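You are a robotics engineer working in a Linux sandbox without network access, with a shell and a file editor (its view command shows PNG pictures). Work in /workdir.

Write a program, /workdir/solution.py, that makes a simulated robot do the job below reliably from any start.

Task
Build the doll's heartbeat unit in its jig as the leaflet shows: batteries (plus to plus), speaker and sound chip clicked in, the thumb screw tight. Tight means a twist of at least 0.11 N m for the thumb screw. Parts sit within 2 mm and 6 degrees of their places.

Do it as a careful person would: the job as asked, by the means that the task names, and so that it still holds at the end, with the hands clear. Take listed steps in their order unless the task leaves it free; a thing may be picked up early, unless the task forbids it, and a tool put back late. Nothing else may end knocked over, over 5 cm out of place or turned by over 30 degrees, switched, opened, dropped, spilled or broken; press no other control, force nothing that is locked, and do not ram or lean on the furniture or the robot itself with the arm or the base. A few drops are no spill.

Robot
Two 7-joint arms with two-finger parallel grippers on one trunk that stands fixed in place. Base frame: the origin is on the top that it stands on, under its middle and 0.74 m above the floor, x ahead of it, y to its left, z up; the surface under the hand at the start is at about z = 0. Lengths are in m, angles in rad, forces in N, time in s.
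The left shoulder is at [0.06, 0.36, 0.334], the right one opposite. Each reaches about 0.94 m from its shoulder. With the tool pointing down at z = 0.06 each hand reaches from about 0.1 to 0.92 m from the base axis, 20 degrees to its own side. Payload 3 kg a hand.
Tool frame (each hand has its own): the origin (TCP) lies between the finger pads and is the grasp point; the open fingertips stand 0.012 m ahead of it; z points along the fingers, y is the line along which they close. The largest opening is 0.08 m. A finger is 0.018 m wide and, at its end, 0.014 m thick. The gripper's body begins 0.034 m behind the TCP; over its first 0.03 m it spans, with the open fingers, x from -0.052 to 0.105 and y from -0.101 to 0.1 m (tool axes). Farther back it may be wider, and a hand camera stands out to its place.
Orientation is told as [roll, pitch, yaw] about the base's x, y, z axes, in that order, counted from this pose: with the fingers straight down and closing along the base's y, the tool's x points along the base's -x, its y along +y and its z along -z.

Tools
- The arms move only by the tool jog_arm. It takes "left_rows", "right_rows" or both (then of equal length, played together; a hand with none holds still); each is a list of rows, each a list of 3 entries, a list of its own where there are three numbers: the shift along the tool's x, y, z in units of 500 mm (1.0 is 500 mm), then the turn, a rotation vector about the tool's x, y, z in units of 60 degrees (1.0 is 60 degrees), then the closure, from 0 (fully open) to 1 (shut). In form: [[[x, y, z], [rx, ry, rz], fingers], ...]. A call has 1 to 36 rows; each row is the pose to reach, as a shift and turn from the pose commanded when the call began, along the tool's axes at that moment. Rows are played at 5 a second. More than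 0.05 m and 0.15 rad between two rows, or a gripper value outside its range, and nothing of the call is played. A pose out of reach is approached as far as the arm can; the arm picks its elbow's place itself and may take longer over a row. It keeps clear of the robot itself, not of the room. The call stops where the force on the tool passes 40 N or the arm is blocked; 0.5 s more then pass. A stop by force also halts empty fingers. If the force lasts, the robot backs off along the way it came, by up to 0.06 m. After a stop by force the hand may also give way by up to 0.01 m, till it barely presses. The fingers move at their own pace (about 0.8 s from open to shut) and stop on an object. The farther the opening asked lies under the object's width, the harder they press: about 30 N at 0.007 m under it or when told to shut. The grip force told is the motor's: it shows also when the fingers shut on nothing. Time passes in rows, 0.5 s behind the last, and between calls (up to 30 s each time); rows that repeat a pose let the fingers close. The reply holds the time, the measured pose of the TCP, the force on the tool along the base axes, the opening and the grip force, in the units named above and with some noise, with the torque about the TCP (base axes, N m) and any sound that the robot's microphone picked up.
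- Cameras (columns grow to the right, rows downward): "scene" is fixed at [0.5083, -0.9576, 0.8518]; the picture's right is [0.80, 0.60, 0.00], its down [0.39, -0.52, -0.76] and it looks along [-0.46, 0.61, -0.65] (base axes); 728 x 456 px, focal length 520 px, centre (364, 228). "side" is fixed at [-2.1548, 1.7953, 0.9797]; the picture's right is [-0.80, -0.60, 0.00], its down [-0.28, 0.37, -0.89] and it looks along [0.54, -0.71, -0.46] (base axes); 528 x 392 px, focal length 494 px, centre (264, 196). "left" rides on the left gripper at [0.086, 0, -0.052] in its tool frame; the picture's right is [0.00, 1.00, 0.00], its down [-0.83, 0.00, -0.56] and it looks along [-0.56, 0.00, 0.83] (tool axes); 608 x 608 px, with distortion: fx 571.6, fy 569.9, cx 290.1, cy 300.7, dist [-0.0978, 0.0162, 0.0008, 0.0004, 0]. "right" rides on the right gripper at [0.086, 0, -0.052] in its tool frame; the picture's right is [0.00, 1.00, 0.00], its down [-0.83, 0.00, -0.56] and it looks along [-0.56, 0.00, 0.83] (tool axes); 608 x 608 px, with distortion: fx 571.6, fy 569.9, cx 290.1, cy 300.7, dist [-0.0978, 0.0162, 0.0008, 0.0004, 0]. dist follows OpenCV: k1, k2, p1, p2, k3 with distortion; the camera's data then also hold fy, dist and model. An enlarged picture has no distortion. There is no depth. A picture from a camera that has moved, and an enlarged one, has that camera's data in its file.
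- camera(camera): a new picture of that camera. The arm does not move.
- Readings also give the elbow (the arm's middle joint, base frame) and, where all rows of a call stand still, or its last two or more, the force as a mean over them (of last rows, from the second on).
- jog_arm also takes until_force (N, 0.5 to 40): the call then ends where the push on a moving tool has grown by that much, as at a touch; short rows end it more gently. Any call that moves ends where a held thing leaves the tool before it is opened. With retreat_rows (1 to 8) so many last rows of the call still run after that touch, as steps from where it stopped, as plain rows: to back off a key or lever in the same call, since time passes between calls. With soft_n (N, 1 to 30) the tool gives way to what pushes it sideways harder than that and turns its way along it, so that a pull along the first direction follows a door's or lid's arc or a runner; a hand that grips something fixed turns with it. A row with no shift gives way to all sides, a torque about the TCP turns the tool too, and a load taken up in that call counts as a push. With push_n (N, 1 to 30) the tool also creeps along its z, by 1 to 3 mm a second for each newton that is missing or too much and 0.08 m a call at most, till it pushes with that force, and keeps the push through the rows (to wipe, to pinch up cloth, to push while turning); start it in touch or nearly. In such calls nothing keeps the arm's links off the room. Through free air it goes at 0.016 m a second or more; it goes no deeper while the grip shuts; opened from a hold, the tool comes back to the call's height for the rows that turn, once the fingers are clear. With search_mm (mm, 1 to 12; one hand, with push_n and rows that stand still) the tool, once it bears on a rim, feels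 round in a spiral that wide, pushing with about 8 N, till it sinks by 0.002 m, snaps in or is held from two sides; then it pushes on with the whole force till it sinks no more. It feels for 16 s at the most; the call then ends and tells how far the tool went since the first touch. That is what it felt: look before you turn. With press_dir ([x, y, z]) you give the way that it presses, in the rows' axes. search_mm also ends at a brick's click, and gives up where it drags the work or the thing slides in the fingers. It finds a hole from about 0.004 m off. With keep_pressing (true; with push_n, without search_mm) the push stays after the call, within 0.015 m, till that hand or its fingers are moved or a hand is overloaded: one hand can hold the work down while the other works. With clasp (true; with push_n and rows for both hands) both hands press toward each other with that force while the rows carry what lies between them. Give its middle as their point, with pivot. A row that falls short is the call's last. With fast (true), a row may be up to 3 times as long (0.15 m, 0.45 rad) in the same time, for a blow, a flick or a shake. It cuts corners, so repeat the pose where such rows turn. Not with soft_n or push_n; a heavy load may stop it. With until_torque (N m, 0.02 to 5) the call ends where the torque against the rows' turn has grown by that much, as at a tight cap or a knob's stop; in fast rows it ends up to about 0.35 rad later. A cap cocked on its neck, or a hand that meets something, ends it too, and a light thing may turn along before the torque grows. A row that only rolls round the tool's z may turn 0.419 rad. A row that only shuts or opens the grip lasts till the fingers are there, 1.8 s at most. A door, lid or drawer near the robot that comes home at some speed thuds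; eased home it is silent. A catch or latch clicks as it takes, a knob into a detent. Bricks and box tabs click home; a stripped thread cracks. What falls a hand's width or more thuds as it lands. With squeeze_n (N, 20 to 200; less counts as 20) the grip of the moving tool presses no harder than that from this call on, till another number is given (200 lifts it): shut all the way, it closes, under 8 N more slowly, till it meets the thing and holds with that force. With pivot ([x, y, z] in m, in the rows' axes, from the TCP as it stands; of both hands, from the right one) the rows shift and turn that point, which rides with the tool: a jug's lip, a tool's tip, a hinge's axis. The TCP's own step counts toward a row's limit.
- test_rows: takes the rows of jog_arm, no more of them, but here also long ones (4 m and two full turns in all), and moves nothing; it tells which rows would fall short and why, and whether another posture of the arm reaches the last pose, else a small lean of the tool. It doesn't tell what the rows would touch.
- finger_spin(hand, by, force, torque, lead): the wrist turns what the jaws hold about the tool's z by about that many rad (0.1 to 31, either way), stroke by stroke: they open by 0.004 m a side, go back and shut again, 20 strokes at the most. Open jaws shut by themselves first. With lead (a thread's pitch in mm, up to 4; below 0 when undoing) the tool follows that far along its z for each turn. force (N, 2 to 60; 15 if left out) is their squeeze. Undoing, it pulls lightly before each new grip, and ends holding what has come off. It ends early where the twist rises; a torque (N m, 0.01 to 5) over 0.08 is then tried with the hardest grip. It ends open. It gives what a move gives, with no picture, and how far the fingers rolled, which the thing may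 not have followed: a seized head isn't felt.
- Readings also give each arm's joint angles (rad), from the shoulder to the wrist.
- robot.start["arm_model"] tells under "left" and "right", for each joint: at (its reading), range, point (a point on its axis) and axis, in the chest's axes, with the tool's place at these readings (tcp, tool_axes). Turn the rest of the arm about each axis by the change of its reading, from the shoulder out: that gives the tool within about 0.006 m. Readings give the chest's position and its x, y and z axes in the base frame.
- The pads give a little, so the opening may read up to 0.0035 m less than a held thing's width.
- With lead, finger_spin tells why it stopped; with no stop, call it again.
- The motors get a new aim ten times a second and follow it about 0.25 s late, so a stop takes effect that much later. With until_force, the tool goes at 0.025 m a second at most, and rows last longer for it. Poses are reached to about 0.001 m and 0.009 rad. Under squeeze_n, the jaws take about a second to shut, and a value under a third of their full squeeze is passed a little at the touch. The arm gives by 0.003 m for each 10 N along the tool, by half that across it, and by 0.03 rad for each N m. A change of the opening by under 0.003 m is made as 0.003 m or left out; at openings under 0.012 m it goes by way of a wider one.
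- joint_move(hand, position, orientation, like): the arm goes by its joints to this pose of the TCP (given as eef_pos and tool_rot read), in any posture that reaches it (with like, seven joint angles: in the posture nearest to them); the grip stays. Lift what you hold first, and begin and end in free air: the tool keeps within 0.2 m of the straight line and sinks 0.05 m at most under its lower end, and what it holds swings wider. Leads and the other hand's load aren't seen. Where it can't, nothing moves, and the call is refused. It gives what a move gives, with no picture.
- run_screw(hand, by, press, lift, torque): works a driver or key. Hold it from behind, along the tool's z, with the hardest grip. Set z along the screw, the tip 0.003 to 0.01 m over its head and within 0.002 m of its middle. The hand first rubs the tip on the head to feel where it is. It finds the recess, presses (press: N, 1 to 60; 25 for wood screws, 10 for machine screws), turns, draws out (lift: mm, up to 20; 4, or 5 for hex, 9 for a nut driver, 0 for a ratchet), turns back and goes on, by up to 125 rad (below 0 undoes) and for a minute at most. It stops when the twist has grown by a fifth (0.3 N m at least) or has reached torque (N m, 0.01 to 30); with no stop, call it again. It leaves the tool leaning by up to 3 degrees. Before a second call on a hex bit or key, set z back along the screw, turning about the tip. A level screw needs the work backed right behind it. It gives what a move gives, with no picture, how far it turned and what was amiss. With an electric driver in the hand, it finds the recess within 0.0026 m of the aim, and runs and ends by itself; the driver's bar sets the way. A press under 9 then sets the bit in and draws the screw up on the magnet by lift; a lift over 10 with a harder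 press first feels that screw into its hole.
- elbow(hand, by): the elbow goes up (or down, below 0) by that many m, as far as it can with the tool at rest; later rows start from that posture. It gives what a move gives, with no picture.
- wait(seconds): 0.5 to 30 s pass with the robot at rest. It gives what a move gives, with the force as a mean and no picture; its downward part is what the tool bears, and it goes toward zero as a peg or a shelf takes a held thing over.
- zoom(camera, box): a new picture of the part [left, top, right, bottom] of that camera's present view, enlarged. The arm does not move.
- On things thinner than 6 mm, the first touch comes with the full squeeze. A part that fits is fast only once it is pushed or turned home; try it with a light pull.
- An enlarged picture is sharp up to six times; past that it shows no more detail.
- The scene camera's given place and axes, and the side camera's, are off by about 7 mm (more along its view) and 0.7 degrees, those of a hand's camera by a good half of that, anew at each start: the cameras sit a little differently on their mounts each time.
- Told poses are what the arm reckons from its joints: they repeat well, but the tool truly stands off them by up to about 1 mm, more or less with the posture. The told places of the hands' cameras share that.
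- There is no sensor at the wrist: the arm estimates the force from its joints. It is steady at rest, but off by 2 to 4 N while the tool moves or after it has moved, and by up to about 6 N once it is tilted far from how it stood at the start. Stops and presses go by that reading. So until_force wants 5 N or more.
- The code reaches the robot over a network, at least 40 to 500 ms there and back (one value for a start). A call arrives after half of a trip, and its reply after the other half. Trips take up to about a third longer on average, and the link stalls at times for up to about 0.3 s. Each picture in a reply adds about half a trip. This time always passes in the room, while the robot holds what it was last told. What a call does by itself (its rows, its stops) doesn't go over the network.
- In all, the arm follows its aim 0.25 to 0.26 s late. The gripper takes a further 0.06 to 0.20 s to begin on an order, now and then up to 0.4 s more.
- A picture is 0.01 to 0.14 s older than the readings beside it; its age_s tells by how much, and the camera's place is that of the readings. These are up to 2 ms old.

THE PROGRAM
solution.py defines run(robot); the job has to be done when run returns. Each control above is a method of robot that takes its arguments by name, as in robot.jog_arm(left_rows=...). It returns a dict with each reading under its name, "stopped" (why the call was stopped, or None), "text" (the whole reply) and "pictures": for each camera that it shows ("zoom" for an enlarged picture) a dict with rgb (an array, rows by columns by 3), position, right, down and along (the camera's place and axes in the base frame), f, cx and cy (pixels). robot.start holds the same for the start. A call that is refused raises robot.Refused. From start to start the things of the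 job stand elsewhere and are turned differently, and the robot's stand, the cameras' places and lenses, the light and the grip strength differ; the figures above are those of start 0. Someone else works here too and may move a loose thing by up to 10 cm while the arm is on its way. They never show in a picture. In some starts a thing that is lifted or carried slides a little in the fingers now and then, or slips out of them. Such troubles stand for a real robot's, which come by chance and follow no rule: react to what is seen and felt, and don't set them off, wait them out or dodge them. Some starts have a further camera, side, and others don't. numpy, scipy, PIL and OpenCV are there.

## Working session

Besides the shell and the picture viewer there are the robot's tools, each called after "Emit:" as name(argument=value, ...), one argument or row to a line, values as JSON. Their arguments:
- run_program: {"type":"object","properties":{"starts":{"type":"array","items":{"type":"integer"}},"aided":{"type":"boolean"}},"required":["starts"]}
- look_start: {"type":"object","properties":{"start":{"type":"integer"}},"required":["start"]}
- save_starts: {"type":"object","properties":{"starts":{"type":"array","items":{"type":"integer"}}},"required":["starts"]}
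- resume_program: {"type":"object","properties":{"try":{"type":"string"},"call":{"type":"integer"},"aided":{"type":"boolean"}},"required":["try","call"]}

Start 0 reads:
time: 0.0
left_eef_pos: [0.634, 0.189, 0.3059]
left_tool_rot: [0.0, 0.0, 0.0]
left_contact_force: [0.0, 0.0, 0.0]
left_moment: [0.0, 0.0, 0.0]
left_grip_width: 0.0799
left_grip_force: 0.1
left_joint angles: [0.216, 0.176, 0.077, 1.913, -0.016, 1.054, 0.3]
left_elbow: [0.1921, 0.324, 0.6311]
right_eef_pos: [0.5799, -0.3051, 0.3257]
right_tool_rot: [0.0, -0.002, 0.0]
right_contact_force: [0.0, 0.0, 0.0]
right_moment: [0.0, 0.0, 0.0]
right_grip_width: 0.0799
right_grip_force: 0.1
right_joint angles: [0.054, -0.066, 0.051, 2.166, 0.003, 1.042, 0.103]
right_elbow: [0.1211, -0.3529, 0.655]
chest position: [0.0001, -0.0, 0.334]
chest axes: [[1.0, 0.0, 0.0], [0.0, 1.0, 0.0], [0.0, 0.0, 1.0]]
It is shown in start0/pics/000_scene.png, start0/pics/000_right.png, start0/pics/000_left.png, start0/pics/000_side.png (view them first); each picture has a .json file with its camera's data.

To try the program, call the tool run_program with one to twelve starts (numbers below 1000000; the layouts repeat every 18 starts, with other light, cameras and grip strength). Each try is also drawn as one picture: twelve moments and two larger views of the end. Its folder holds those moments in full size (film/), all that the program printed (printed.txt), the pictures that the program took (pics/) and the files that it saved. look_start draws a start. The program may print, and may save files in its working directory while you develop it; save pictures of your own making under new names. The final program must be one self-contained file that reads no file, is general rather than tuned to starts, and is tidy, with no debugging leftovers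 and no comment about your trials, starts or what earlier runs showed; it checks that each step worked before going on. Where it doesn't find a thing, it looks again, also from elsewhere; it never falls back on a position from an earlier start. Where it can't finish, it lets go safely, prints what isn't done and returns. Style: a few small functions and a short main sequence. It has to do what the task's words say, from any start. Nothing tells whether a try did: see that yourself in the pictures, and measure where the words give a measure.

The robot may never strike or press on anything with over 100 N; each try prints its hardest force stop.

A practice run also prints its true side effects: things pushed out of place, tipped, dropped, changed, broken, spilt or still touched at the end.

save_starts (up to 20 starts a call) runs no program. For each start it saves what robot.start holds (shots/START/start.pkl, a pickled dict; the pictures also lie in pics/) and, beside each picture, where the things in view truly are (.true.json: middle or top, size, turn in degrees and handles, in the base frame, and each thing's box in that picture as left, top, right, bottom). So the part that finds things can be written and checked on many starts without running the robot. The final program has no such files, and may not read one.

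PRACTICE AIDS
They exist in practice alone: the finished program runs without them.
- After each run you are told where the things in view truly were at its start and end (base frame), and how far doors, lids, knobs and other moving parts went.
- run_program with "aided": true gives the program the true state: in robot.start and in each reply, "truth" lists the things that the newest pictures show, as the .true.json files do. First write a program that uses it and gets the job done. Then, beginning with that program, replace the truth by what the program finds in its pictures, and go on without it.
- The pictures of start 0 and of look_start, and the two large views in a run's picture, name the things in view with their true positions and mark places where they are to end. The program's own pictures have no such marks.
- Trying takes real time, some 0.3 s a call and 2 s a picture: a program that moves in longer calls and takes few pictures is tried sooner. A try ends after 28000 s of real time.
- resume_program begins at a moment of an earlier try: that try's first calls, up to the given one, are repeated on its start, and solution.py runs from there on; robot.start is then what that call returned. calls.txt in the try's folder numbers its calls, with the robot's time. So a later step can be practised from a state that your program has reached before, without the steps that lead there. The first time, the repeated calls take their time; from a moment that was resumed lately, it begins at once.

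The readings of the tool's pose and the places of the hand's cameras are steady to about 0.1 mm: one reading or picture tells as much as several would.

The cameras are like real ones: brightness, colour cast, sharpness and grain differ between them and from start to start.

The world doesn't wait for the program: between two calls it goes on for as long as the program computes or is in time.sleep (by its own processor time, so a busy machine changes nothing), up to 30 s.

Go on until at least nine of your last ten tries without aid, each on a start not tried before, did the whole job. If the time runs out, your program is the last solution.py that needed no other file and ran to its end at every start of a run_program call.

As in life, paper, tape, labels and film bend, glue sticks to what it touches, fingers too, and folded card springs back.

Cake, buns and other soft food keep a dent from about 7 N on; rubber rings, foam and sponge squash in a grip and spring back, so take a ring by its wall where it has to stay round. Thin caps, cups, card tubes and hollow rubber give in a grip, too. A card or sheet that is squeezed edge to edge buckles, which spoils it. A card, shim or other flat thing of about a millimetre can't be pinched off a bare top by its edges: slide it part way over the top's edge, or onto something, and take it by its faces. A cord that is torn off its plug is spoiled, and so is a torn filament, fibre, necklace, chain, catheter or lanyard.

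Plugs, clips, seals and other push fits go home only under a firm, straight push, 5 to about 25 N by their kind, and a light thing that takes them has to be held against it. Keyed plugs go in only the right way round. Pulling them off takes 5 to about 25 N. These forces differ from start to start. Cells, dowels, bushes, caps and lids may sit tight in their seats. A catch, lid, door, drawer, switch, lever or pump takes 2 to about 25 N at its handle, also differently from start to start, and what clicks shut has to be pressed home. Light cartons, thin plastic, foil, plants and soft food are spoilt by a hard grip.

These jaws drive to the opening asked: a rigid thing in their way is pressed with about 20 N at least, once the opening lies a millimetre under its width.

```bash
cd /workdir; ls -laR . | head -50; for f in start0/pics/*.json; do echo $f; cat $f; echo; done; nproc; python3 -V
```

```text
.:
total 16
drwxr-xr-x  4 agent agent 4096 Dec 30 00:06 .
drwxr-xr-x 22 root  root  4096 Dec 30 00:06 ..
drwxr-xr-x  2 agent agent 4096 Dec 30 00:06 pics
drwxr-xr-x  3 agent agent 4096 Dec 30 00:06 start0

./pics:
total 8
drwxr-xr-x 2 agent agent 4096 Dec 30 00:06 .
drwxr-xr-x 4 agent agent 4096 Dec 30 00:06 ..

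./start0:
total 12
drwxr-xr-x 3 agent agent 4096 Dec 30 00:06 .
drwxr-xr-x 4 agent agent 4096 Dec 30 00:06 ..
drwxr-xr-x 2 agent agent 4096 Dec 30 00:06 pics

./start0/pics:
total 1612
drwxr-xr-x 2 agent agent   4096 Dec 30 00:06 .
drwxr-xr-x 3 agent agent   4096 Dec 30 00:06 ..
-rw-r--r-- 1 agent agent    273 Jan  1  1970 000_left.json
-rw-r--r-- 1 agent agent 324693 Jan  1  1970 000_left.png
-rw-r--r-- 1 agent agent    275 Jan  1  1970 000_right.json
-rw-r--r-- 1 agent agent 376686 Jan  1  1970 000_right.png
-rw-r--r-- 1 agent agent    198 Jan  1  1970 000_scene.json
-rw-r--r-- 1 agent agent 567513 Jan  1  1970 000_scene.png
-rw-r--r-- 1 agent agent    200 Jan  1  1970 000_side.json
-rw-r--r-- 1 agent agent 350593 Jan  1  1970 000_side.png
start0/pics/000_left.json
{"position": [0.5488, 0.1884, 0.3587], "right": [0.0002, 1.0, 0.0007], "down": [0.8271, -0.0005, 0.5621], "along": [0.5621, 0.0005, -0.8271], "f": 571.6, "cx": 290.1, "cy": 300.7, "fy": 569.9, "dist": [-0.0978, 0.0162, 0.0008, 0.0004, 0], "model": "radial", "age_s": 0.123}
start0/pics/000_right.json
{"position": [0.4935, -0.3055, 0.3775], "right": [-0.0004, 1.0, -0.0002], "down": [0.8265, 0.0005, 0.5629], "along": [0.5629, 0.0001, -0.8265], "f": 571.6, "cx": 290.1, "cy": 300.7, "fy": 569.9, "dist": [-0.0978, 0.0162, 0.0008, 0.0004, 0], "model": "radial", "age_s": 0.123}
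start0/pics/000_scene.json
{"position": [0.5083, -0.9576, 0.8518], "right": [0.8004, 0.5994, 0.0], "down": [0.3895, -0.5202, -0.7601], "along": [-0.4556, 0.6084, -0.6499], "f": 520.3, "cx": 364.0, "cy": 228.0, "age_s": 0.114}
start0/pics/000_side.json
{"position": [-2.1548, 1.7953, 0.9797], "right": [-0.7986, -0.6019, 0.0], "down": [-0.2752, 0.3652, -0.8893], "along": [0.5352, -0.7102, -0.4573], "f": 494.3, "cx": 264.0, "cy": 196.0, "age_s": 0.124}
2
Python 3.13.15
```

View /workdir/start0/pics/000_scene.png

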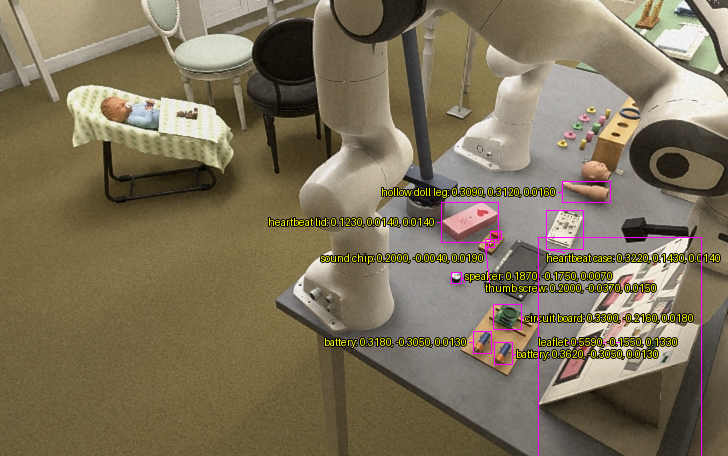

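View /workdir/start0/pics/000_right.png

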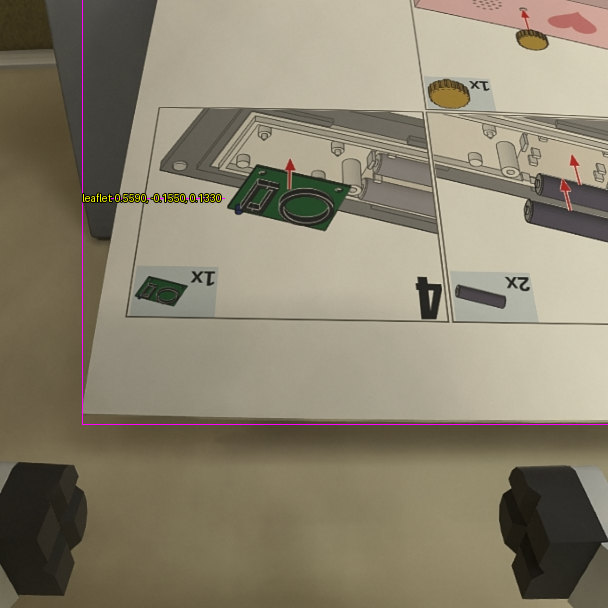

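View /workdir/start0/pics/000_left.png

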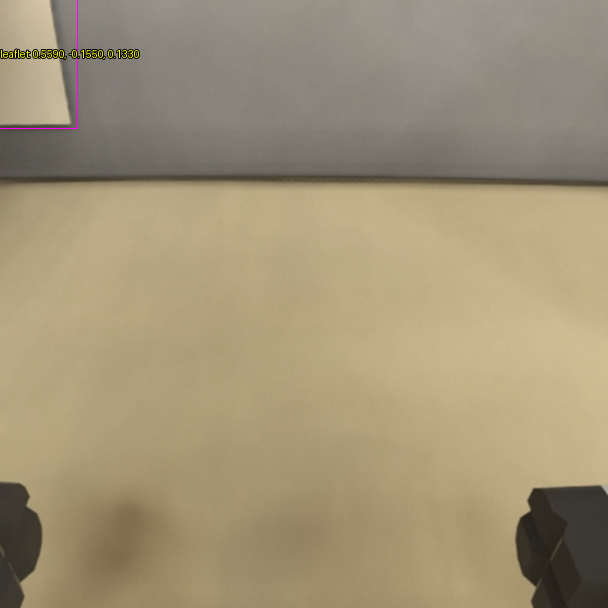

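View /workdir/start0/pics/000_side.png

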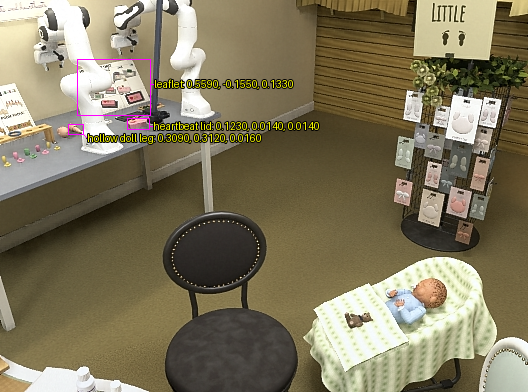

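Emit:
save_starts(
  starts=[0,1,2,3,4,5,6,7,8,9,10,11,12,13,14,15,16,17],
)

```text
shots/0: start.pkl, pics/000_scene.true.json, pics/000_right.true.json, pics/000_left.true.json, pics/000_side.true.json
shots/1: start.pkl, pics/000_scene.true.json, pics/000_right.true.json, pics/000_left.true.json, pics/000_side.true.json
shots/2: start.pkl, pics/000_scene.true.json, pics/000_right.true.json, pics/000_left.true.json, pics/000_side.true.json
shots/3: start.pkl, pics/000_scene.true.json, pics/000_right.true.json, pics/000_left.true.json, pics/000_side.true.json
shots/4: start.pkl, pics/000_scene.true.json, pics/000_right.true.json, pics/000_left.true.json, pics/000_side.true.json
shots/5: start.pkl, pics/000_scene.true.json, pics/000_right.true.json, pics/000_left.true.json, pics/000_side.true.json
shots/6: start.pkl, pics/000_scene.true.json, pics/000_right.true.json, pics/000_left.true.json, pics/000_side.true.json
shots/7: start.pkl, pics/000_scene.true.json, pics/000_right.true.json, pics/000_left.true.json, pics/000_side.true.json
shots/8: start.pkl, pics/000_scene.true.json, pics/000_right.true.json, pics/000_left.true.json, pics/000_side.true.json
shots/9: start.pkl, pics/000_scene.true.json, pics/000_right.true.json, pics/000_left.true.json, pics/000_side.true.json
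shots/10: start.pkl, pics/000_scene.true.json, pics/000_right.true.json, pics/000_left.true.json, pics/000_side.true.json
shots/11: start.pkl, pics/000_scene.true.json, pics/000_right.true.json, pics/000_left.true.json, pics/000_side.true.json
shots/12: start.pkl, pics/000_scene.true.json, pics/000_right.true.json, pics/000_left.true.json, pics/000_side.true.json
shots/13: start.pkl, pics/000_scene.true.json, pics/000_right.true.json, pics/000_left.true.json, pics/000_side.true.json
shots/14: start.pkl, pics/000_scene.true.json, pics/000_right.true.json, pics/000_left.true.json, pics/000_side.true.json
shots/15: start.pkl, pics/000_scene.true.json, pics/000_right.true.json, pics/000_left.true.json, pics/000_side.true.json
shots/16: start.pkl, pics/000_scene.true.json, pics/000_right.true.json, pics/000_left.true.json, pics/000_side.true.json
shots/17: start.pkl, pics/000_scene.true.json, pics/000_right.true.json, pics/000_left.true.json, pics/000_side.true.json
```

```bash
cd /workdir; ls -R shots/0; cat shots/0/pics/000_scene.true.json; echo; python3 -c "
import pickle
s=pickle.load(open('shots/0/start.pkl','rb'))
for k,v in s.items():
    if k=='pictures':
        for c,p in v.items(): print(c,{a:(b.shape if a=='rgb' else b) for a,b in p.items()})
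    else: print(k,v)
"
```

```text
shots/0:
pics
start.pkl

shots/0/pics:
000_left.json
000_left.png
000_left.true.json
000_right.json
000_right.png
000_right.true.json
000_scene.json
000_scene.png
000_scene.true.json
000_side.json
000_side.png
000_side.true.json
{"time_s": 0.0, "things": [{"name": "heartbeat case", "centre": [0.322, 0.143, 0.014], "size": [0.136, 0.059, 0.028], "yaw": -84.0, "tilt": 0, "foot_top_z": [0.0, 0.028], "box": [546, 210, 583, 249]}, {"name": "circuit board", "centre": [0.33, -0.216, 0.018], "size": [0.052, 0.04, 0.007], "yaw": -89.0, "tilt": 0, "foot_top_z": [0.014, 0.021], "box": [493, 304, 521, 329]}, {"name": "heartbeat lid", "centre": [0.123, 0.014, 0.014], "size": [0.136, 0.059, 0.028], "yaw": -109.0, "tilt": 0, "foot_top_z": [0.0, 0.028], "box": [441, 202, 498, 242]}, {"name": "battery", "centre": [0.318, -0.305, 0.013], "size": [0.05, 0.014, 0.014], "yaw": -90.0, "tilt": 0, "foot_top_z": [0.006, 0.02], "box": [473, 331, 491, 353]}, {"name": "battery", "centre": [0.362, -0.305, 0.013], "size": [0.05, 0.014, 0.014], "yaw": -90.0, "tilt": 0, "foot_top_z": [0.006, 0.02], "box": [494, 342, 512, 364]}, {"name": "speaker", "centre": [0.187, -0.175, 0.007], "size": [0.022, 0.022, 0.014], "yaw": -63.0, "tilt": 0, "foot_top_z": [0.0, 0.014], "box": [451, 272, 461, 283]}, {"name": "sound chip", "centre": [0.2, -0.004, 0.019], "size": [0.012, 0.022, 0.015], "yaw": -90.0, "tilt": 0, "foot_top_z": [0.012, 0.027], "box": [490, 231, 501, 239]}, {"name": "thumb screw", "centre": [0.2, -0.037, 0.015], "size": [0.02, 0.02, 0.018], "yaw": -90.0, "tilt": 0, "foot_top_z": [0.006, 0.024], "box": [485, 239, 494, 247]}, {"name": "leaflet", "centre": [0.559, -0.155, 0.133], "size": [0.42, 0.193, 0.265], "yaw": -91.0, "tilt": 0, "foot_top_z": [0.0, 0.265], "box":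 [538, 237, 701, 456]}, {"name": "hollow doll leg", "centre": [0.309, 0.312, 0.016], "size": [0.038, 0.038, 0.119], "yaw": -90.0, "tilt": 81, "foot_top_z": [-0.012, 0.044], "box": [562, 181, 610, 202]}]}
stopped None
text time: 0.0
left_eef_pos: [0.634, 0.189, 0.3059]
left_tool_rot: [0.0, 0.0, 0.0]
left_contact_force: [0.0, 0.0, 0.0]
left_moment: [0.0, 0.0, 0.0]
left_grip_width: 0.0799
left_grip_force: 0.1
left_joint angles: [0.216, 0.176, 0.077, 1.913, -0.016, 1.054, 0.3]
left_elbow: [0.1921, 0.324, 0.6311]
right_eef_pos: [0.5799, -0.3051, 0.3257]
right_tool_rot: [0.0, -0.002, 0.0]
right_contact_force: [0.0, 0.0, 0.0]
right_moment: [0.0, 0.0, 0.0]
right_grip_width: 0.0799
right_grip_force: 0.1
right_joint angles: [0.054, -0.066, 0.051, 2.166, 0.003, 1.042, 0.103]
right_elbow: [0.1211, -0.3529, 0.655]
chest position: [0.0001, -0.0, 0.334]
chest axes: [[1.0, 0.0, 0.0], [0.0, 1.0, 0.0], [0.0, 0.0, 1.0]]
time 0.0
left_eef_pos [0.634, 0.189, 0.3059]
left_tool_rot [0.0, 0.0, 0.0]
left_contact_force [0.0, 0.0, 0.0]
left_moment [0.0, 0.0, 0.0]
left_grip_width 0.0799
left_grip_force 0.1
left_joint angles [0.216, 0.176, 0.077, 1.913, -0.016, 1.054, 0.3]
left_elbow [0.1921, 0.324, 0.6311]
right_eef_pos [0.5799, -0.3051, 0.3257]
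right_tool_rot [0.0, -0.002, 0.0]
right_contact_force [0.0, 0.0, 0.0]
right_moment [0.0, 0.0, 0.0]
right_grip_width 0.0799
right_grip_force 0.1
right_joint angles [0.054, -0.066, 0.051, 2.166, 0.003, 1.042, 0.103]
right_elbow [0.1211, -0.3529, 0.655]
chest position [0.0001, -0.0, 0.334]
chest axes [[1.0, 0.0, 0.0], [0.0, 1.0, 0.0], [0.0, 0.0, 1.0]]
scene {'position': array([ 0.5083, -0.9576,  0.8518]), 'right': array([0.8004, 0.5994, 0.    ]), 'down': array([ 0.3895, -0.5202, -0.7601]), 'along': array([-0.4556,  0.6084, -0.6499]), 'f': 520.3, 'cx': 364.0, 'cy': 228.0, 'age_s': 0.114, 'rgb': (456, 728, 3)}
right {'position': array([ 0.4935, -0.3055,  0.3775]), 'right': array([-4.e-04,  1.e+00, -2.e-04]), 'down': array([8.265e-01, 5.000e-04, 5.629e-01]), 'along': array([ 5.629e-01,  1.000e-04, -8.265e-01]), 'f': 571.6, 'cx': 290.1, 'cy': 300.7, 'fy': 569.9, 'dist': array([-0.0978,  0.0162,  0.0008,  0.0004,  0.    ]), 'model': 'radial', 'age_s': 0.123, 'rgb': (608, 608, 3)}
left {'position': array([0.5488, 0.1884, 0.3587]), 'right': array([2.e-04, 1.e+00, 7.e-04]), 'down': array([ 8.271e-01, -5.000e-04,  5.621e-01]), 'along': array([ 5.621e-01,  5.000e-04, -8.271e-01]), 'f': 571.6, 'cx': 290.1, 'cy': 300.7, 'fy': 569.9, 'dist': array([-0.0978,  0.0162,  0.0008,  0.0004,  0.    ]), 'model': 'radial', 'age_s': 0.123, 'rgb': (608, 608, 3)}
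side {'position': array([-2.1548,  1.7953,  0.9797]), 'right': array([-0.7986, -0.6019,  0.    ]), 'down': array([-0.2752,  0.3652, -0.8893]), 'along': array([ 0.5352, -0.7102, -0.4573]), 'f': 494.3, 'cx': 264.0, 'cy': 196.0, 'age_s': 0.124, 'rgb': (392, 528, 3)}
arm_model {'left': {'at': [0.21729, 0.17541, 0.07645, 1.91201, -0.01536, 1.05488, 0.30002], 'range': [[-2.86234, 2.86234], [-1.72788, 1.72788], [-2.86234, 2.86234], [0.10472, 3.03687], [-2.86234, 2.86234], [-0.57596, 3.12414], [-3.64774, 2.07694]], 'point': [[0.06, 0.36, 0.0], [0.06, 0.36, 0.0], [0.1139, 0.3481, 0.3112], [0.1916, 0.3245, 0.2968], [0.5499, 0.2149, 0.1791], [0.5499, 0.2149, 0.1791], [0.6339, 0.1889, 0.0721]], 'axis': [[0.0, 0.0, -1.0], [0.2156, 0.9765, 0.0], [-0.1704, 0.0376, -0.9847], [0.2884, 0.9574, -0.0133], [-0.8309, 0.2572, 0.4935], [0.2957, 0.9553, 0.0], [0.0002, -0.0001, 1.0]], 'slides': [False, False, False, False, False, False, False], 'tcp': [0.6339, 0.1889, -0.0279], 'tool_axes': [[-1.0, 0.0002, 0.0002], [0.0002, 1.0, 0.0001], [-0.0002, 0.0001, -1.0]]}, 'right': {'at': [0.05376, -0.06632, 0.05061, 2.16543, 0.00297, 1.04126, 0.10245], 'range': [[-2.86234, 2.86234], [-1.72788, 1.72788], [-2.86234, 2.86234], [0.10472, 3.03687], [-2.86234, 2.86234], [-0.57596, 3.12414], [-3.64774, 2.07694]], 'point': [[0.06, -0.36, 0.0], [0.06, -0.36, 0.0], [0.0391, -0.3611, 0.3153], [0.1209, -0.3525, 0.3208], [0.4922, -0.3141, 0.1984], [0.4922, -0.3141, 0.1984], [0.5798, -0.3052, 0.0915]], 'axis': [[0.0, 0.0, 1.0], [-0.0537, 0.9986, 0.0], [-0.0662, -0.0036, 0.9978], [-0.104, 0.9946, -0.0034], [0.8591, 0.0882, -0.5042], [-0.1026, 0.9947, -0.0009], [0.0011, -0.0007, -1.0]], 'slides': [False, False, False, False, False, False, False], 'tcp': [0.5799, -0.3052, -0.0085], 'tool_axes': [[-1.0, -0.0003, -0.0011],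 [-0.0003, 1.0, -0.0007], [0.0011, -0.0007, -1.0]]}}
```

```bash
cd /workdir; python3 -c "
from PIL import Image
W,H=728,456
for k in range(3):
    im=Image.new('RGB',(W*2,H*3))
    for i in range(6):
        im.paste(Image.open(f'shots/{k*6+i}/pics/000_scene.png').resize((W,H)),((i%2)*W,(i//2)*H))
    im.save(f'/tmp/m{k}.png')
"
```

```text
(no output)
```

View /tmp/m0.png

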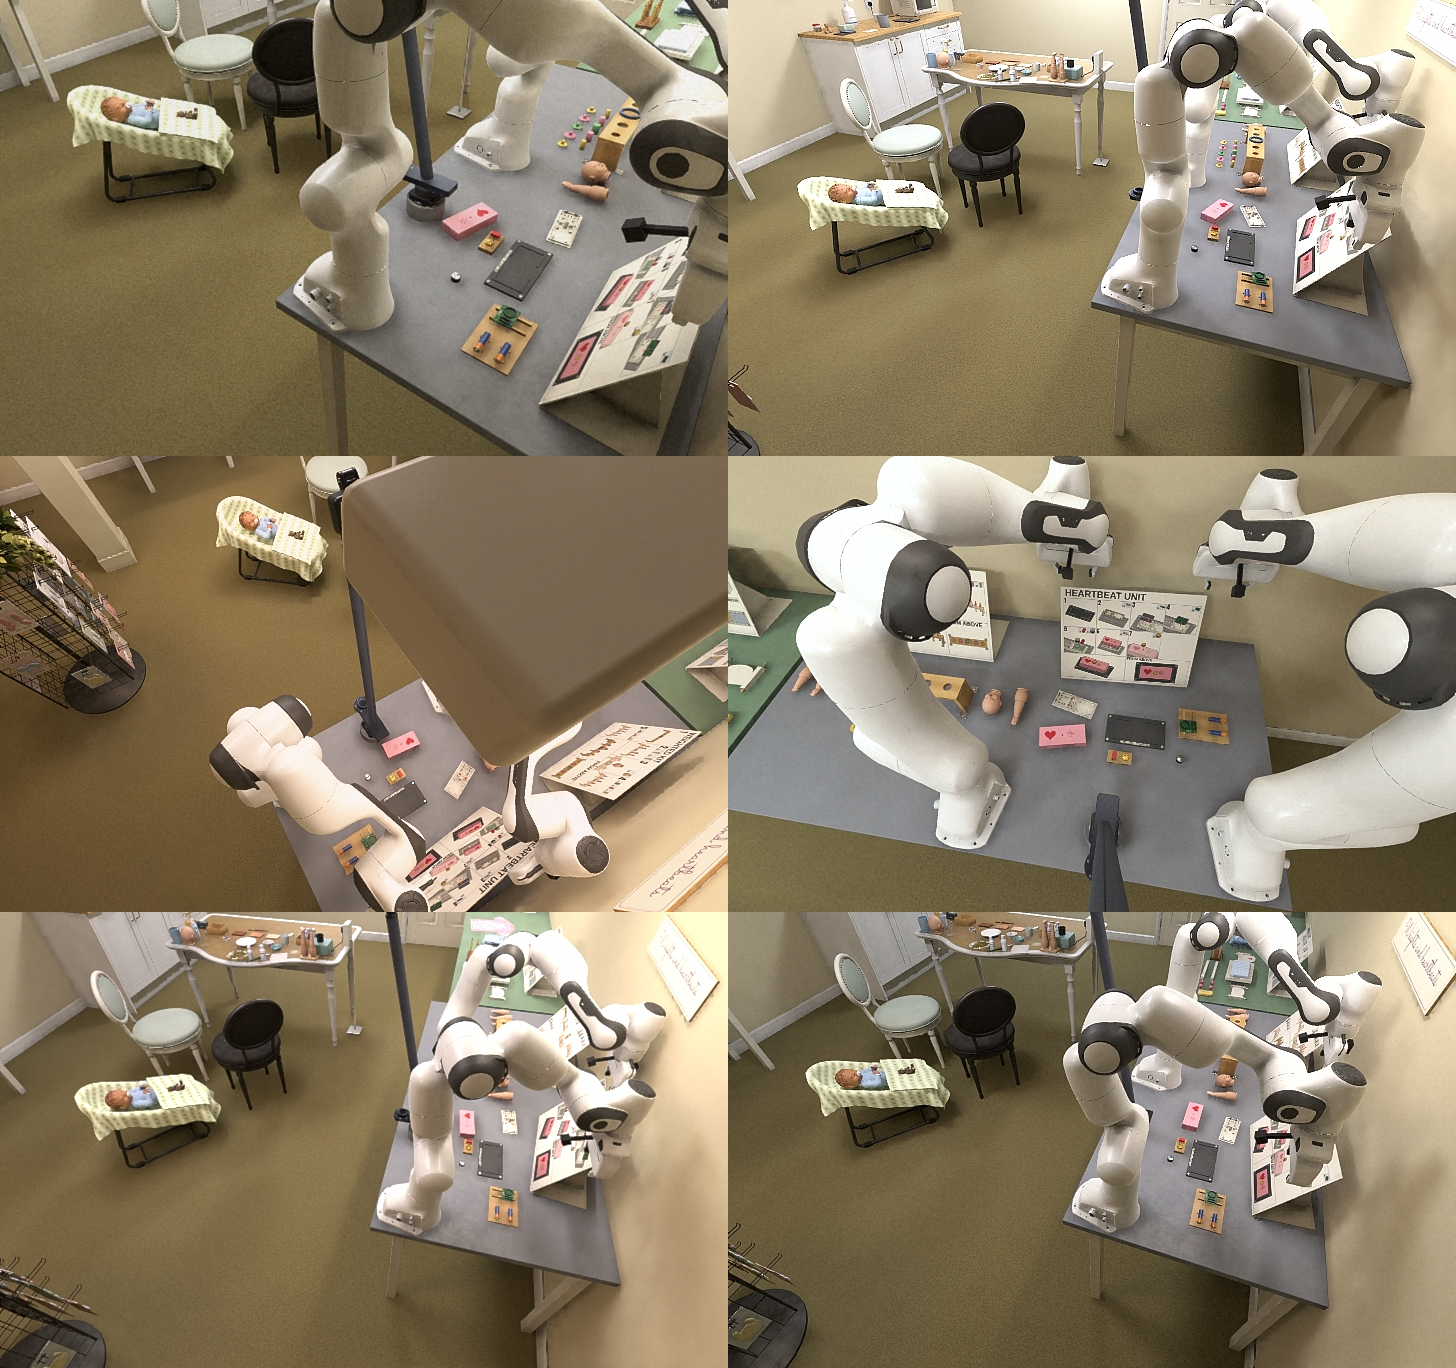

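```bash
cd /workdir; python3 -c "
import json,pickle,glob
for s in range(18):
    st=pickle.load(open(f'shots/{s}/start.pkl','rb'))
    print('==',s,st['left_eef_pos'],st['right_eef_pos'],st['left_tool_rot'],st['right_tool_rot'],st['chest position'],st['pictures']['scene']['position'],st['pictures']['scene']['rgb'].shape, st['pictures']['left']['rgb'].shape,st['pictures']['left']['f'],st['arm_model']['left']['point'][0])
    seen={}
    for f in glob.glob(f'shots/{s}/pics/*.true.json'):
        for t in json.load(open(f))['things']:
            seen[(t['name'],tuple(t['centre']))]=t
    print('   '+'; '.join(f\"{k[0].replace('heartbeat ','')} {k[1][0]:.3f},{k[1][1]:.3f},{k[1][2]:.3f} {t['yaw']:.0f}\" for k,t in sorted(seen.items())))
"
```

```text
== 0 [0.634, 0.189, 0.3059] [0.5799, -0.3051, 0.3257] [0.0, 0.0, 0.0] [0.0, -0.002, 0.0] [0.0001, -0.0, 0.334] [ 0.5083 -0.9576  0.8518] (456, 728, 3) (608, 608, 3) 571.6 [0.06, 0.36, 0.0]
   battery 0.318,-0.305,0.013 -90; battery 0.362,-0.305,0.013 -90; circuit board 0.330,-0.216,0.018 -89; case 0.322,0.143,0.014 -84; lid 0.123,0.014,0.014 -109; hollow doll leg 0.309,0.312,0.016 -90; leaflet 0.559,-0.155,0.133 -91; sound chip 0.200,-0.004,0.019 -90; speaker 0.187,-0.175,0.007 -63; thumb screw 0.200,-0.037,0.015 -90
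== 1 [0.6194, 0.2635, 0.2908] [0.5126, -0.2771, 0.2657] [0.0, 0.0, 0.0] [0.0, 0.0, 0.003] [-0.0, 0.0001, 0.334] [ 0.1675 -1.2342  0.8425] (456, 728, 3) (608, 608, 3) 571.6 [0.06, 0.36, 0.0]
   battery 0.318,-0.305,0.013 -90; battery 0.362,-0.305,0.013 -90; circuit board 0.350,-0.218,0.018 -84; case 0.325,0.145,0.014 -72; lid 0.198,0.120,0.014 -115; hollow doll head 0.310,0.395,0.031 -90; hollow doll leg 0.309,0.312,0.016 -90; leaflet 0.558,-0.046,0.133 -95; speaker 0.148,-0.127,0.007 -108
== 2 [0.6094, 0.1266, 0.2879] [0.5035, -0.2439, 0.2595] [-0.002, 0.0, 0.002] [0.002, -0.002, -0.002] [0.0001, -0.0001, 0.3339] [ 0.3756 -0.2947  1.3737] (456, 728, 3) (608, 608, 3) 571.6 [0.06, 0.36, 0.0]
   battery 0.318,-0.305,0.013 -90; battery 0.362,-0.305,0.013 -90; circuit board 0.340,-0.220,0.018 -90; case 0.331,0.182,0.014 -68; lid 0.108,0.061,0.014 -97; hollow doll leg 0.309,0.312,0.016 -90; leaflet 0.559,-0.009,0.133 -87; speaker 0.148,-0.112,0.007 -87
== 3 [0.6322, 0.1753, 0.2953] [0.6262, -0.2441, 0.2997] [0.0, 0.002, 0.0] [0.0, 0.0, 0.0] [-0.0, 0.0002, 0.3341] [-0.0902  0.0108  0.8893] (456, 728, 3) (608, 608, 3) 571.6 [0.06, 0.36, 0.0]
   battery 0.318,-0.305,0.013 -90; battery 0.362,-0.305,0.013 -90; circuit board 0.326,-0.217,0.018 -88; case 0.354,0.141,0.014 -103; lid 0.236,0.155,0.014 -77; hollow doll leg 0.309,0.312,0.016 -90; leaflet 0.554,0.000,0.133 -86; sound chip 0.200,-0.004,0.019 -90; speaker 0.222,-0.195,0.007 -107; thumb screw 0.200,-0.037,0.015 -90
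== 4 [0.6385, 0.1775, 0.2809] [0.5169, -0.2331, 0.282] [0.0, 0.0, 0.0] [0.0, 0.0, 0.0] [0.0, -0.0001, 0.3339] [ 0.0507 -1.0713  1.1619] (456, 728, 3) (608, 608, 3) 571.6 [0.06, 0.36, 0.0]
   battery 0.318,-0.305,0.013 -90; battery 0.362,-0.305,0.013 -90; circuit board 0.353,-0.222,0.018 -94; case 0.361,0.168,0.014 -86; lid 0.183,0.101,0.014 -84; hollow doll leg 0.309,0.312,0.016 -90; leaflet 0.555,0.013,0.133 -97; speaker 0.183,-0.112,0.007 -111
== 5 [0.5877, 0.2535, 0.3064] [0.4721, -0.2925, 0.3389] [0.0, 0.0, 0.0] [0.0, 0.0, 0.0] [-0.0001, -0.0002, 0.3339] [ 0.2044 -0.9911  1.0661] (456, 728, 3) (608, 608, 3) 571.6 [0.06, 0.36, 0.0]
   battery 0.318,-0.305,0.013 -90; battery 0.362,-0.305,0.013 -90; circuit board 0.340,-0.220,0.018 -90; case 0.368,0.128,0.014 -96; lid 0.217,0.145,0.014 -92; hollow doll head 0.310,0.395,0.031 -90; hollow doll leg 0.309,0.312,0.016 -90; leaflet 0.554,-0.021,0.133 -85; speaker 0.178,-0.097,0.007 -99
== 6 [0.6129, 0.1581, 0.2397] [0.6192, -0.3027, 0.2961] [0.0, 0.0, -0.002] [0.0, 0.0, 0.0] [-0.0, 0.0, 0.334] [ 0.3208 -1.1198  0.913 ] (456, 728, 3) (608, 608, 3) 571.6 [0.06, 0.36, 0.0]
   battery 0.318,-0.305,0.013 -90; battery 0.362,-0.305,0.013 -90; circuit board 0.340,-0.220,0.018 -90; case 0.324,0.131,0.014 -93; lid 0.177,0.139,0.014 -81; hollow doll head 0.310,0.395,0.031 -90; hollow doll leg 0.309,0.312,0.016 -90; leaflet 0.558,-0.067,0.133 -85; speaker 0.225,-0.190,0.007 -67
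== 7 [0.631, 0.1566, 0.2597] [0.5886, -0.2548, 0.3276] [0.0, 0.0, -0.001] [0.0, -0.002, 0.0] [0.0001, 0.0001, 0.3341] [ 0.3199 -1.0136  0.9934] (456, 728, 3) (608, 608, 3) 571.6 [0.06, 0.36, 0.0]
   battery 0.318,-0.305,0.013 -90; battery 0.362,-0.305,0.013 -90; circuit board 0.342,-0.223,0.018 -92; case 0.342,0.142,0.014 -90; lid 0.213,0.128,0.014 -66; hollow doll leg 0.309,0.312,0.016 -90; leaflet 0.551,-0.046,0.133 -87; sound chip 0.200,-0.004,0.019 -90; speaker 0.215,-0.083,0.007 -85; thumb screw 0.200,-0.037,0.015 -90
== 8 [0.5506, 0.1747, 0.3349] [0.5943, -0.2478, 0.3286] [0.0, 0.0, 0.0] [0.0, 0.0, 0.0] [0.0002, 0.0, 0.334] [ 0.5167 -0.0777  1.3243] (456, 728, 3) (608, 608, 3) 571.6 [0.06, 0.36, 0.0]
   circuit board 0.335,-0.224,0.018 -86; case 0.355,0.148,0.014 -84; lid 0.244,0.160,0.014 -75; hollow doll head 0.310,0.395,0.031 -90; hollow doll leg 0.309,0.312,0.016 -90; leaflet 0.559,-0.148,0.133 -95; speaker 0.143,-0.087,0.007 -120
== 9 [0.555, -0.0737, 0.3222] [0.3458, -0.4945, 0.2535] [0.0, 0.0, 0.0] [0.0, 0.0, 0.0] [-0.0, -0.0001, 0.334] [-0.3343  0.4223  1.5932] (456, 728, 3) (608, 608, 3) 571.6 [0.06, 0.36, 0.0]
   battery 0.368,-0.455,0.013 -90; battery 0.412,-0.455,0.013 -90; circuit board 0.395,-0.372,0.018 -89; case 0.477,-0.010,0.014 -65; lid 0.143,-0.114,0.014 -128; hollow doll leg 0.359,0.162,0.016 -90; leaflet 0.569,-0.333,0.133 -89
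== 10 [0.5357, 0.1673, 0.2658] [0.5352, -0.2085, 0.3094] [0.0, 0.0, -0.002] [0.0, 0.0, -0.002] [0.0001, -0.0, 0.3342] [-0.0984  0.0054  0.8818] (456, 728, 3) (608, 608, 3) 571.6 [0.06, 0.36, 0.0]
   battery 0.318,-0.305,0.013 -90; battery 0.362,-0.305,0.013 -90; circuit board 0.340,-0.220,0.018 -90; case 0.343,0.144,0.014 -116; lid 0.160,0.133,0.014 -95; hollow doll head 0.310,0.395,0.031 -90; hollow doll leg 0.309,0.312,0.016 -90; leaflet 0.554,0.079,0.133 -92; sound chip 0.200,-0.004,0.019 -90; speaker 0.189,-0.144,0.007 -63; thumb screw 0.200,-0.037,0.015 -90
== 11 [0.5285, 0.1714, 0.3022] [0.5747, -0.295, 0.3182] [0.0, -0.002, 0.0] [0.0, 0.0, 0.0] [-0.0, -0.0001, 0.3339] [-0.0937 -0.0199  0.888 ] (456, 728, 3) (608, 608, 3) 571.6 [0.06, 0.36, 0.0]
   battery 0.318,-0.305,0.013 -90; battery 0.362,-0.305,0.013 -90; circuit board 0.343,-0.217,0.018 -88; case 0.374,0.129,0.014 -75; lid 0.176,0.109,0.014 -116; hollow doll head 0.310,0.395,0.031 -90; hollow doll leg 0.309,0.312,0.016 -90; leaflet 0.563,0.025,0.133 -93; sound chip 0.200,-0.004,0.019 -90; speaker 0.241,-0.184,0.007 -70; thumb screw 0.200,-0.037,0.015 -90
== 12 [0.5595, 0.2501, 0.3273] [0.5146, -0.3069, 0.3188] [0.0, 0.0, -0.002] [0.0, 0.0, -0.002] [0.0002, 0.0001, 0.3339] [-0.0921 -0.0119  0.8878] (456, 728, 3) (608, 608, 3) 571.6 [0.06, 0.36, 0.0]
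   battery 0.318,-0.305,0.013 -90; battery 0.362,-0.305,0.013 -90; circuit board 0.340,-0.220,0.018 -90; case 0.371,0.123,0.014 -100; lid 0.263,0.176,0.014 -94; hollow doll head 0.310,0.395,0.031 -90; hollow doll leg 0.309,0.312,0.016 -90; leaflet 0.546,-0.050,0.133 -92; sound chip 0.200,-0.004,0.019 -90; speaker 0.133,-0.064,0.007 -57; thumb screw 0.200,-0.037,0.015 -90
== 13 [0.5065, 0.2194, 0.336] [0.4969, -0.1932, 0.2383] [0.0, 0.0, 0.0] [0.0, -0.002, -0.002] [0.0001, -0.0001, 0.3338] [-0.101  -0.0136  0.8808] (456, 728, 3) (608, 608, 3) 571.6 [0.06, 0.36, 0.0]
   battery 0.318,-0.305,0.013 -90; battery 0.362,-0.305,0.013 -90; circuit board 0.344,-0.222,0.018 -88; case 0.387,0.136,0.014 -59; lid 0.222,0.161,0.014 -124; hollow doll head 0.310,0.395,0.031 -90; hollow doll leg 0.309,0.312,0.016 -90; leaflet 0.569,-0.180,0.133 -94; sound chip 0.200,-0.004,0.019 -90; speaker 0.220,-0.199,0.007 -74; thumb screw 0.200,-0.037,0.015 -90
== 14 [0.6418, 0.1988, 0.2567] [0.5114, -0.2719, 0.275] [0.0, 0.0, 0.0] [0.0, 0.002, 0.0] [-0.0002, 0.0001, 0.334] [-0.0965 -0.0045  0.8832] (456, 728, 3) (608, 608, 3) 571.6 [0.06, 0.36, 0.0]
   battery 0.318,-0.305,0.013 -90; battery 0.362,-0.305,0.013 -90; circuit board 0.340,-0.220,0.018 -90; case 0.338,0.171,0.014 -84; lid 0.146,0.136,0.014 -109; hollow doll head 0.310,0.395,0.031 -90; hollow doll leg 0.309,0.312,0.016 -90; leaflet 0.546,0.040,0.133 -81; sound chip 0.200,-0.004,0.019 -90; speaker 0.190,-0.145,0.007 -52; thumb screw 0.200,-0.037,0.015 -90
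== 15 [0.569, 0.1475, 0.3362] [0.5319, -0.3218, 0.3095] [0.002, 0.0, -0.002] [0.0, 0.0, 0.0] [0.0001, -0.0001, 0.3339] [ 0.3423 -0.337   1.3559] (456, 728, 3) (608, 608, 3) 571.6 [0.06, 0.36, 0.0]
   battery 0.318,-0.305,0.013 -90; battery 0.362,-0.305,0.013 -90; circuit board 0.340,-0.220,0.018 -90; case 0.409,0.127,0.014 -112; lid 0.241,0.164,0.014 -103; hollow doll leg 0.309,0.312,0.016 -90; leaflet 0.582,-0.102,0.133 -89; speaker 0.207,-0.113,0.007 -60
== 16 [0.5706, 0.1464, 0.2509] [0.4484, -0.1839, 0.2377] [0.0, 0.0, 0.0] [0.0, 0.0, 0.0] [-0.0002, 0.0001, 0.3341] [ 0.1351 -1.176   0.8812] (456, 728, 3) (608, 608, 3) 571.6 [0.06, 0.36, 0.0]
   battery 0.318,-0.305,0.013 -90; battery 0.362,-0.305,0.013 -90; circuit board 0.331,-0.220,0.018 -93; case 0.345,0.143,0.014 -82; lid 0.185,0.111,0.014 -95; hollow doll head 0.310,0.395,0.031 -90; hollow doll leg 0.309,0.312,0.016 -90; leaflet 0.543,-0.177,0.133 -92; sound chip 0.200,-0.004,0.019 -90; speaker 0.192,-0.089,0.007 -82; thumb screw 0.200,-0.037,0.015 -90
== 17 [0.5502, 0.2172, 0.3241] [0.523, -0.2704, 0.2775] [0.0, 0.0, 0.0] [0.0, 0.0, 0.0] [0.0, 0.0, 0.3341] [0.2169 1.2614 1.4544] (456, 728, 3) (608, 608, 3) 571.6 [0.06, 0.36, 0.0]
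   battery 0.318,-0.305,0.013 -90; battery 0.362,-0.305,0.013 -90; circuit board 0.331,-0.221,0.018 -90; case 0.381,0.159,0.014 -65; lid 0.188,0.153,0.014 -100; hollow doll head 0.310,0.395,0.031 -90; hollow doll leg 0.309,0.312,0.016 -90; leaflet 0.556,-0.150,0.133 -91; sound chip 0.200,-0.004,0.019 -90; speaker 0.169,-0.153,0.007 -52; thumb screw 0.200,-0.037,0.015 -90
```

View /tmp/m1.png

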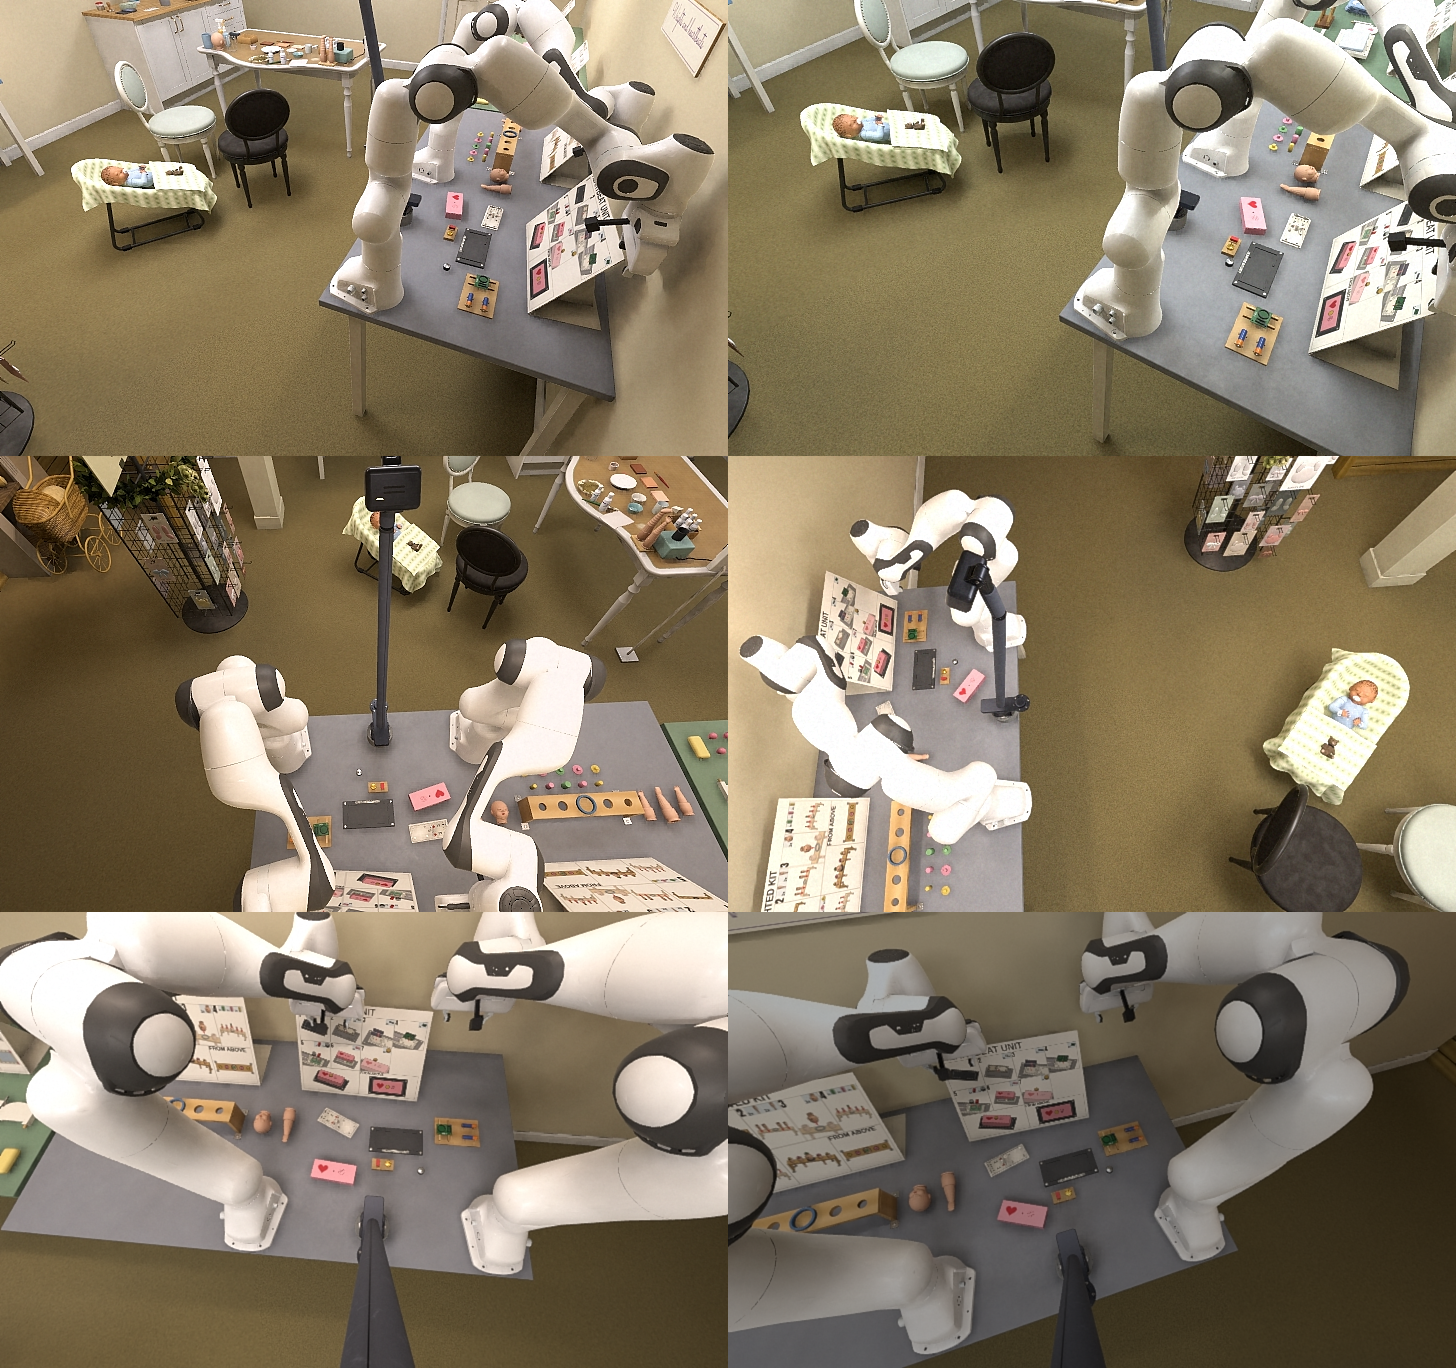

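```bash
cd /workdir; cat > solution.py <<'EOF'
import numpy as np
def run(robot):
    p = robot.start["pictures"]["scene"]
    r = robot.zoom(camera="scene", box=[325, 120, 490, 240])
    print(r["text"])
    print({k:v for k,v in r["pictures"]["zoom"].items() if k!="rgb"}, r["pictures"]["zoom"]["rgb"].shape)
    r = robot.zoom(camera="scene", box=[330, 135, 405, 185])
    r = robot.zoom(camera="scene", box=[400, 135, 480, 185])
    r = robot.zoom(camera="scene", box=[330, 170, 405, 230])
    r = robot.zoom(camera="scene", box=[395, 170, 475, 235])
    r = robot.zoom(camera="scene", box=[300, 220, 510, 320])
EOF
```

```text
(no output)
```

Emit:
run_program(
  starts=[3],
  aided=true,
)

```text
start 3: the program ran to its end; ended at 2 s after 6 calls; force stops 0; side effects: none; picture: runs/002_start3/film.png
truly, at the start (base frame, m): heartbeat case middle [0.354, 0.141, 0.014], turned -103.0 degrees; circuit board middle [0.326, -0.217, 0.018], turned -88.0 degrees; heartbeat lid middle [0.236, 0.155, 0.014], turned -77.0 degrees; battery middle [0.318, -0.305, 0.013], turned -90.0 degrees; battery middle [0.362, -0.305, 0.013], turned -90.0 degrees; speaker middle [0.222, -0.195, 0.007], turned -107.0 degrees; sound chip middle [0.2, -0.004, 0.019], turned -90.0 degrees; thumb screw middle [0.2, -0.037, 0.015], turned -90.0 degrees; leaflet middle [0.554, 0.0, 0.133], turned -86.0 degrees; hollow doll leg middle [0.309, 0.312, 0.016], turned -90.0 degrees
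truly, at the end (base frame, m): heartbeat case middle [0.354, 0.141, 0.014], turned -103.0 degrees; circuit board middle [0.326, -0.217, 0.018], turned -88.0 degrees; heartbeat lid middle [0.236, 0.155, 0.014], turned -77.0 degrees; battery middle [0.318, -0.305, 0.013], turned -90.0 degrees; battery middle [0.362, -0.305, 0.013], turned -90.0 degrees; speaker middle [0.222, -0.195, 0.007], turned -107.0 degrees; sound chip middle [0.2, -0.004, 0.019], turned -90.0 degrees; thumb screw middle [0.2, -0.037, 0.015], turned -90.0 degrees; leaflet middle [0.554, 0.0, 0.133], turned -86.0 degrees; hollow doll leg middle [0.309, 0.312, 0.016], turned -90.0 degrees
3.80 times; it has an f, cx and cy of its own
{'position': array([-0.0902,  0.0108,  0.8893]), 'right': array([ 0.1527, -0.9883,  0.    ]), 'down': array([-0.8567, -0.1323, -0.4986]), 'along': array([ 0.4928,  0.0761, -0.8668]), 'f': 1171.0, 'cx': 198.7, 'cy': 410.4, 'age_s': 0.03} (456, 728, 3)
```

```bash
cd /workdir; ls -R runs/002_start3; cat runs/002_start3/calls.txt; python3 -c "
from PIL import Image
import glob
fs=sorted(glob.glob('runs/002_start3/pics/*zoom.png'))
W,H=728,456
im=Image.new('RGB',(W*2,H*3))
for i,f in enumerate(fs):
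    im.paste(Image.open(f),((i%2)*W,(i//2)*H))
im.save('/tmp/a.png')
"
```

```text
runs/002_start3:
calls.txt
film
film.png
pics
printed.txt
solution.py

runs/002_start3/film:
00_0s.png
01_0s.png
02_0s.png
03_0s.png
04_0s.png
05_0s.png
06_2s.png
07_2s.png
08_2s.png
09_2s.png
10_2s.png
11_2s.png

runs/002_start3/pics:
000_left.json
000_left.png
000_right.json
000_right.png
000_scene.json
000_scene.png
000_side.json
000_side.png
001_zoom.json
001_zoom.png
002_zoom.json
002_zoom.png
003_zoom.json
003_zoom.png
004_zoom.json
004_zoom.png
005_zoom.json
005_zoom.png
006_zoom.json
006_zoom.png
1 0.1 s zoom
2 0.5 s zoom
3 0.8 s zoom
4 1.1 s zoom
5 1.3 s zoom
6 1.6 s zoom
```

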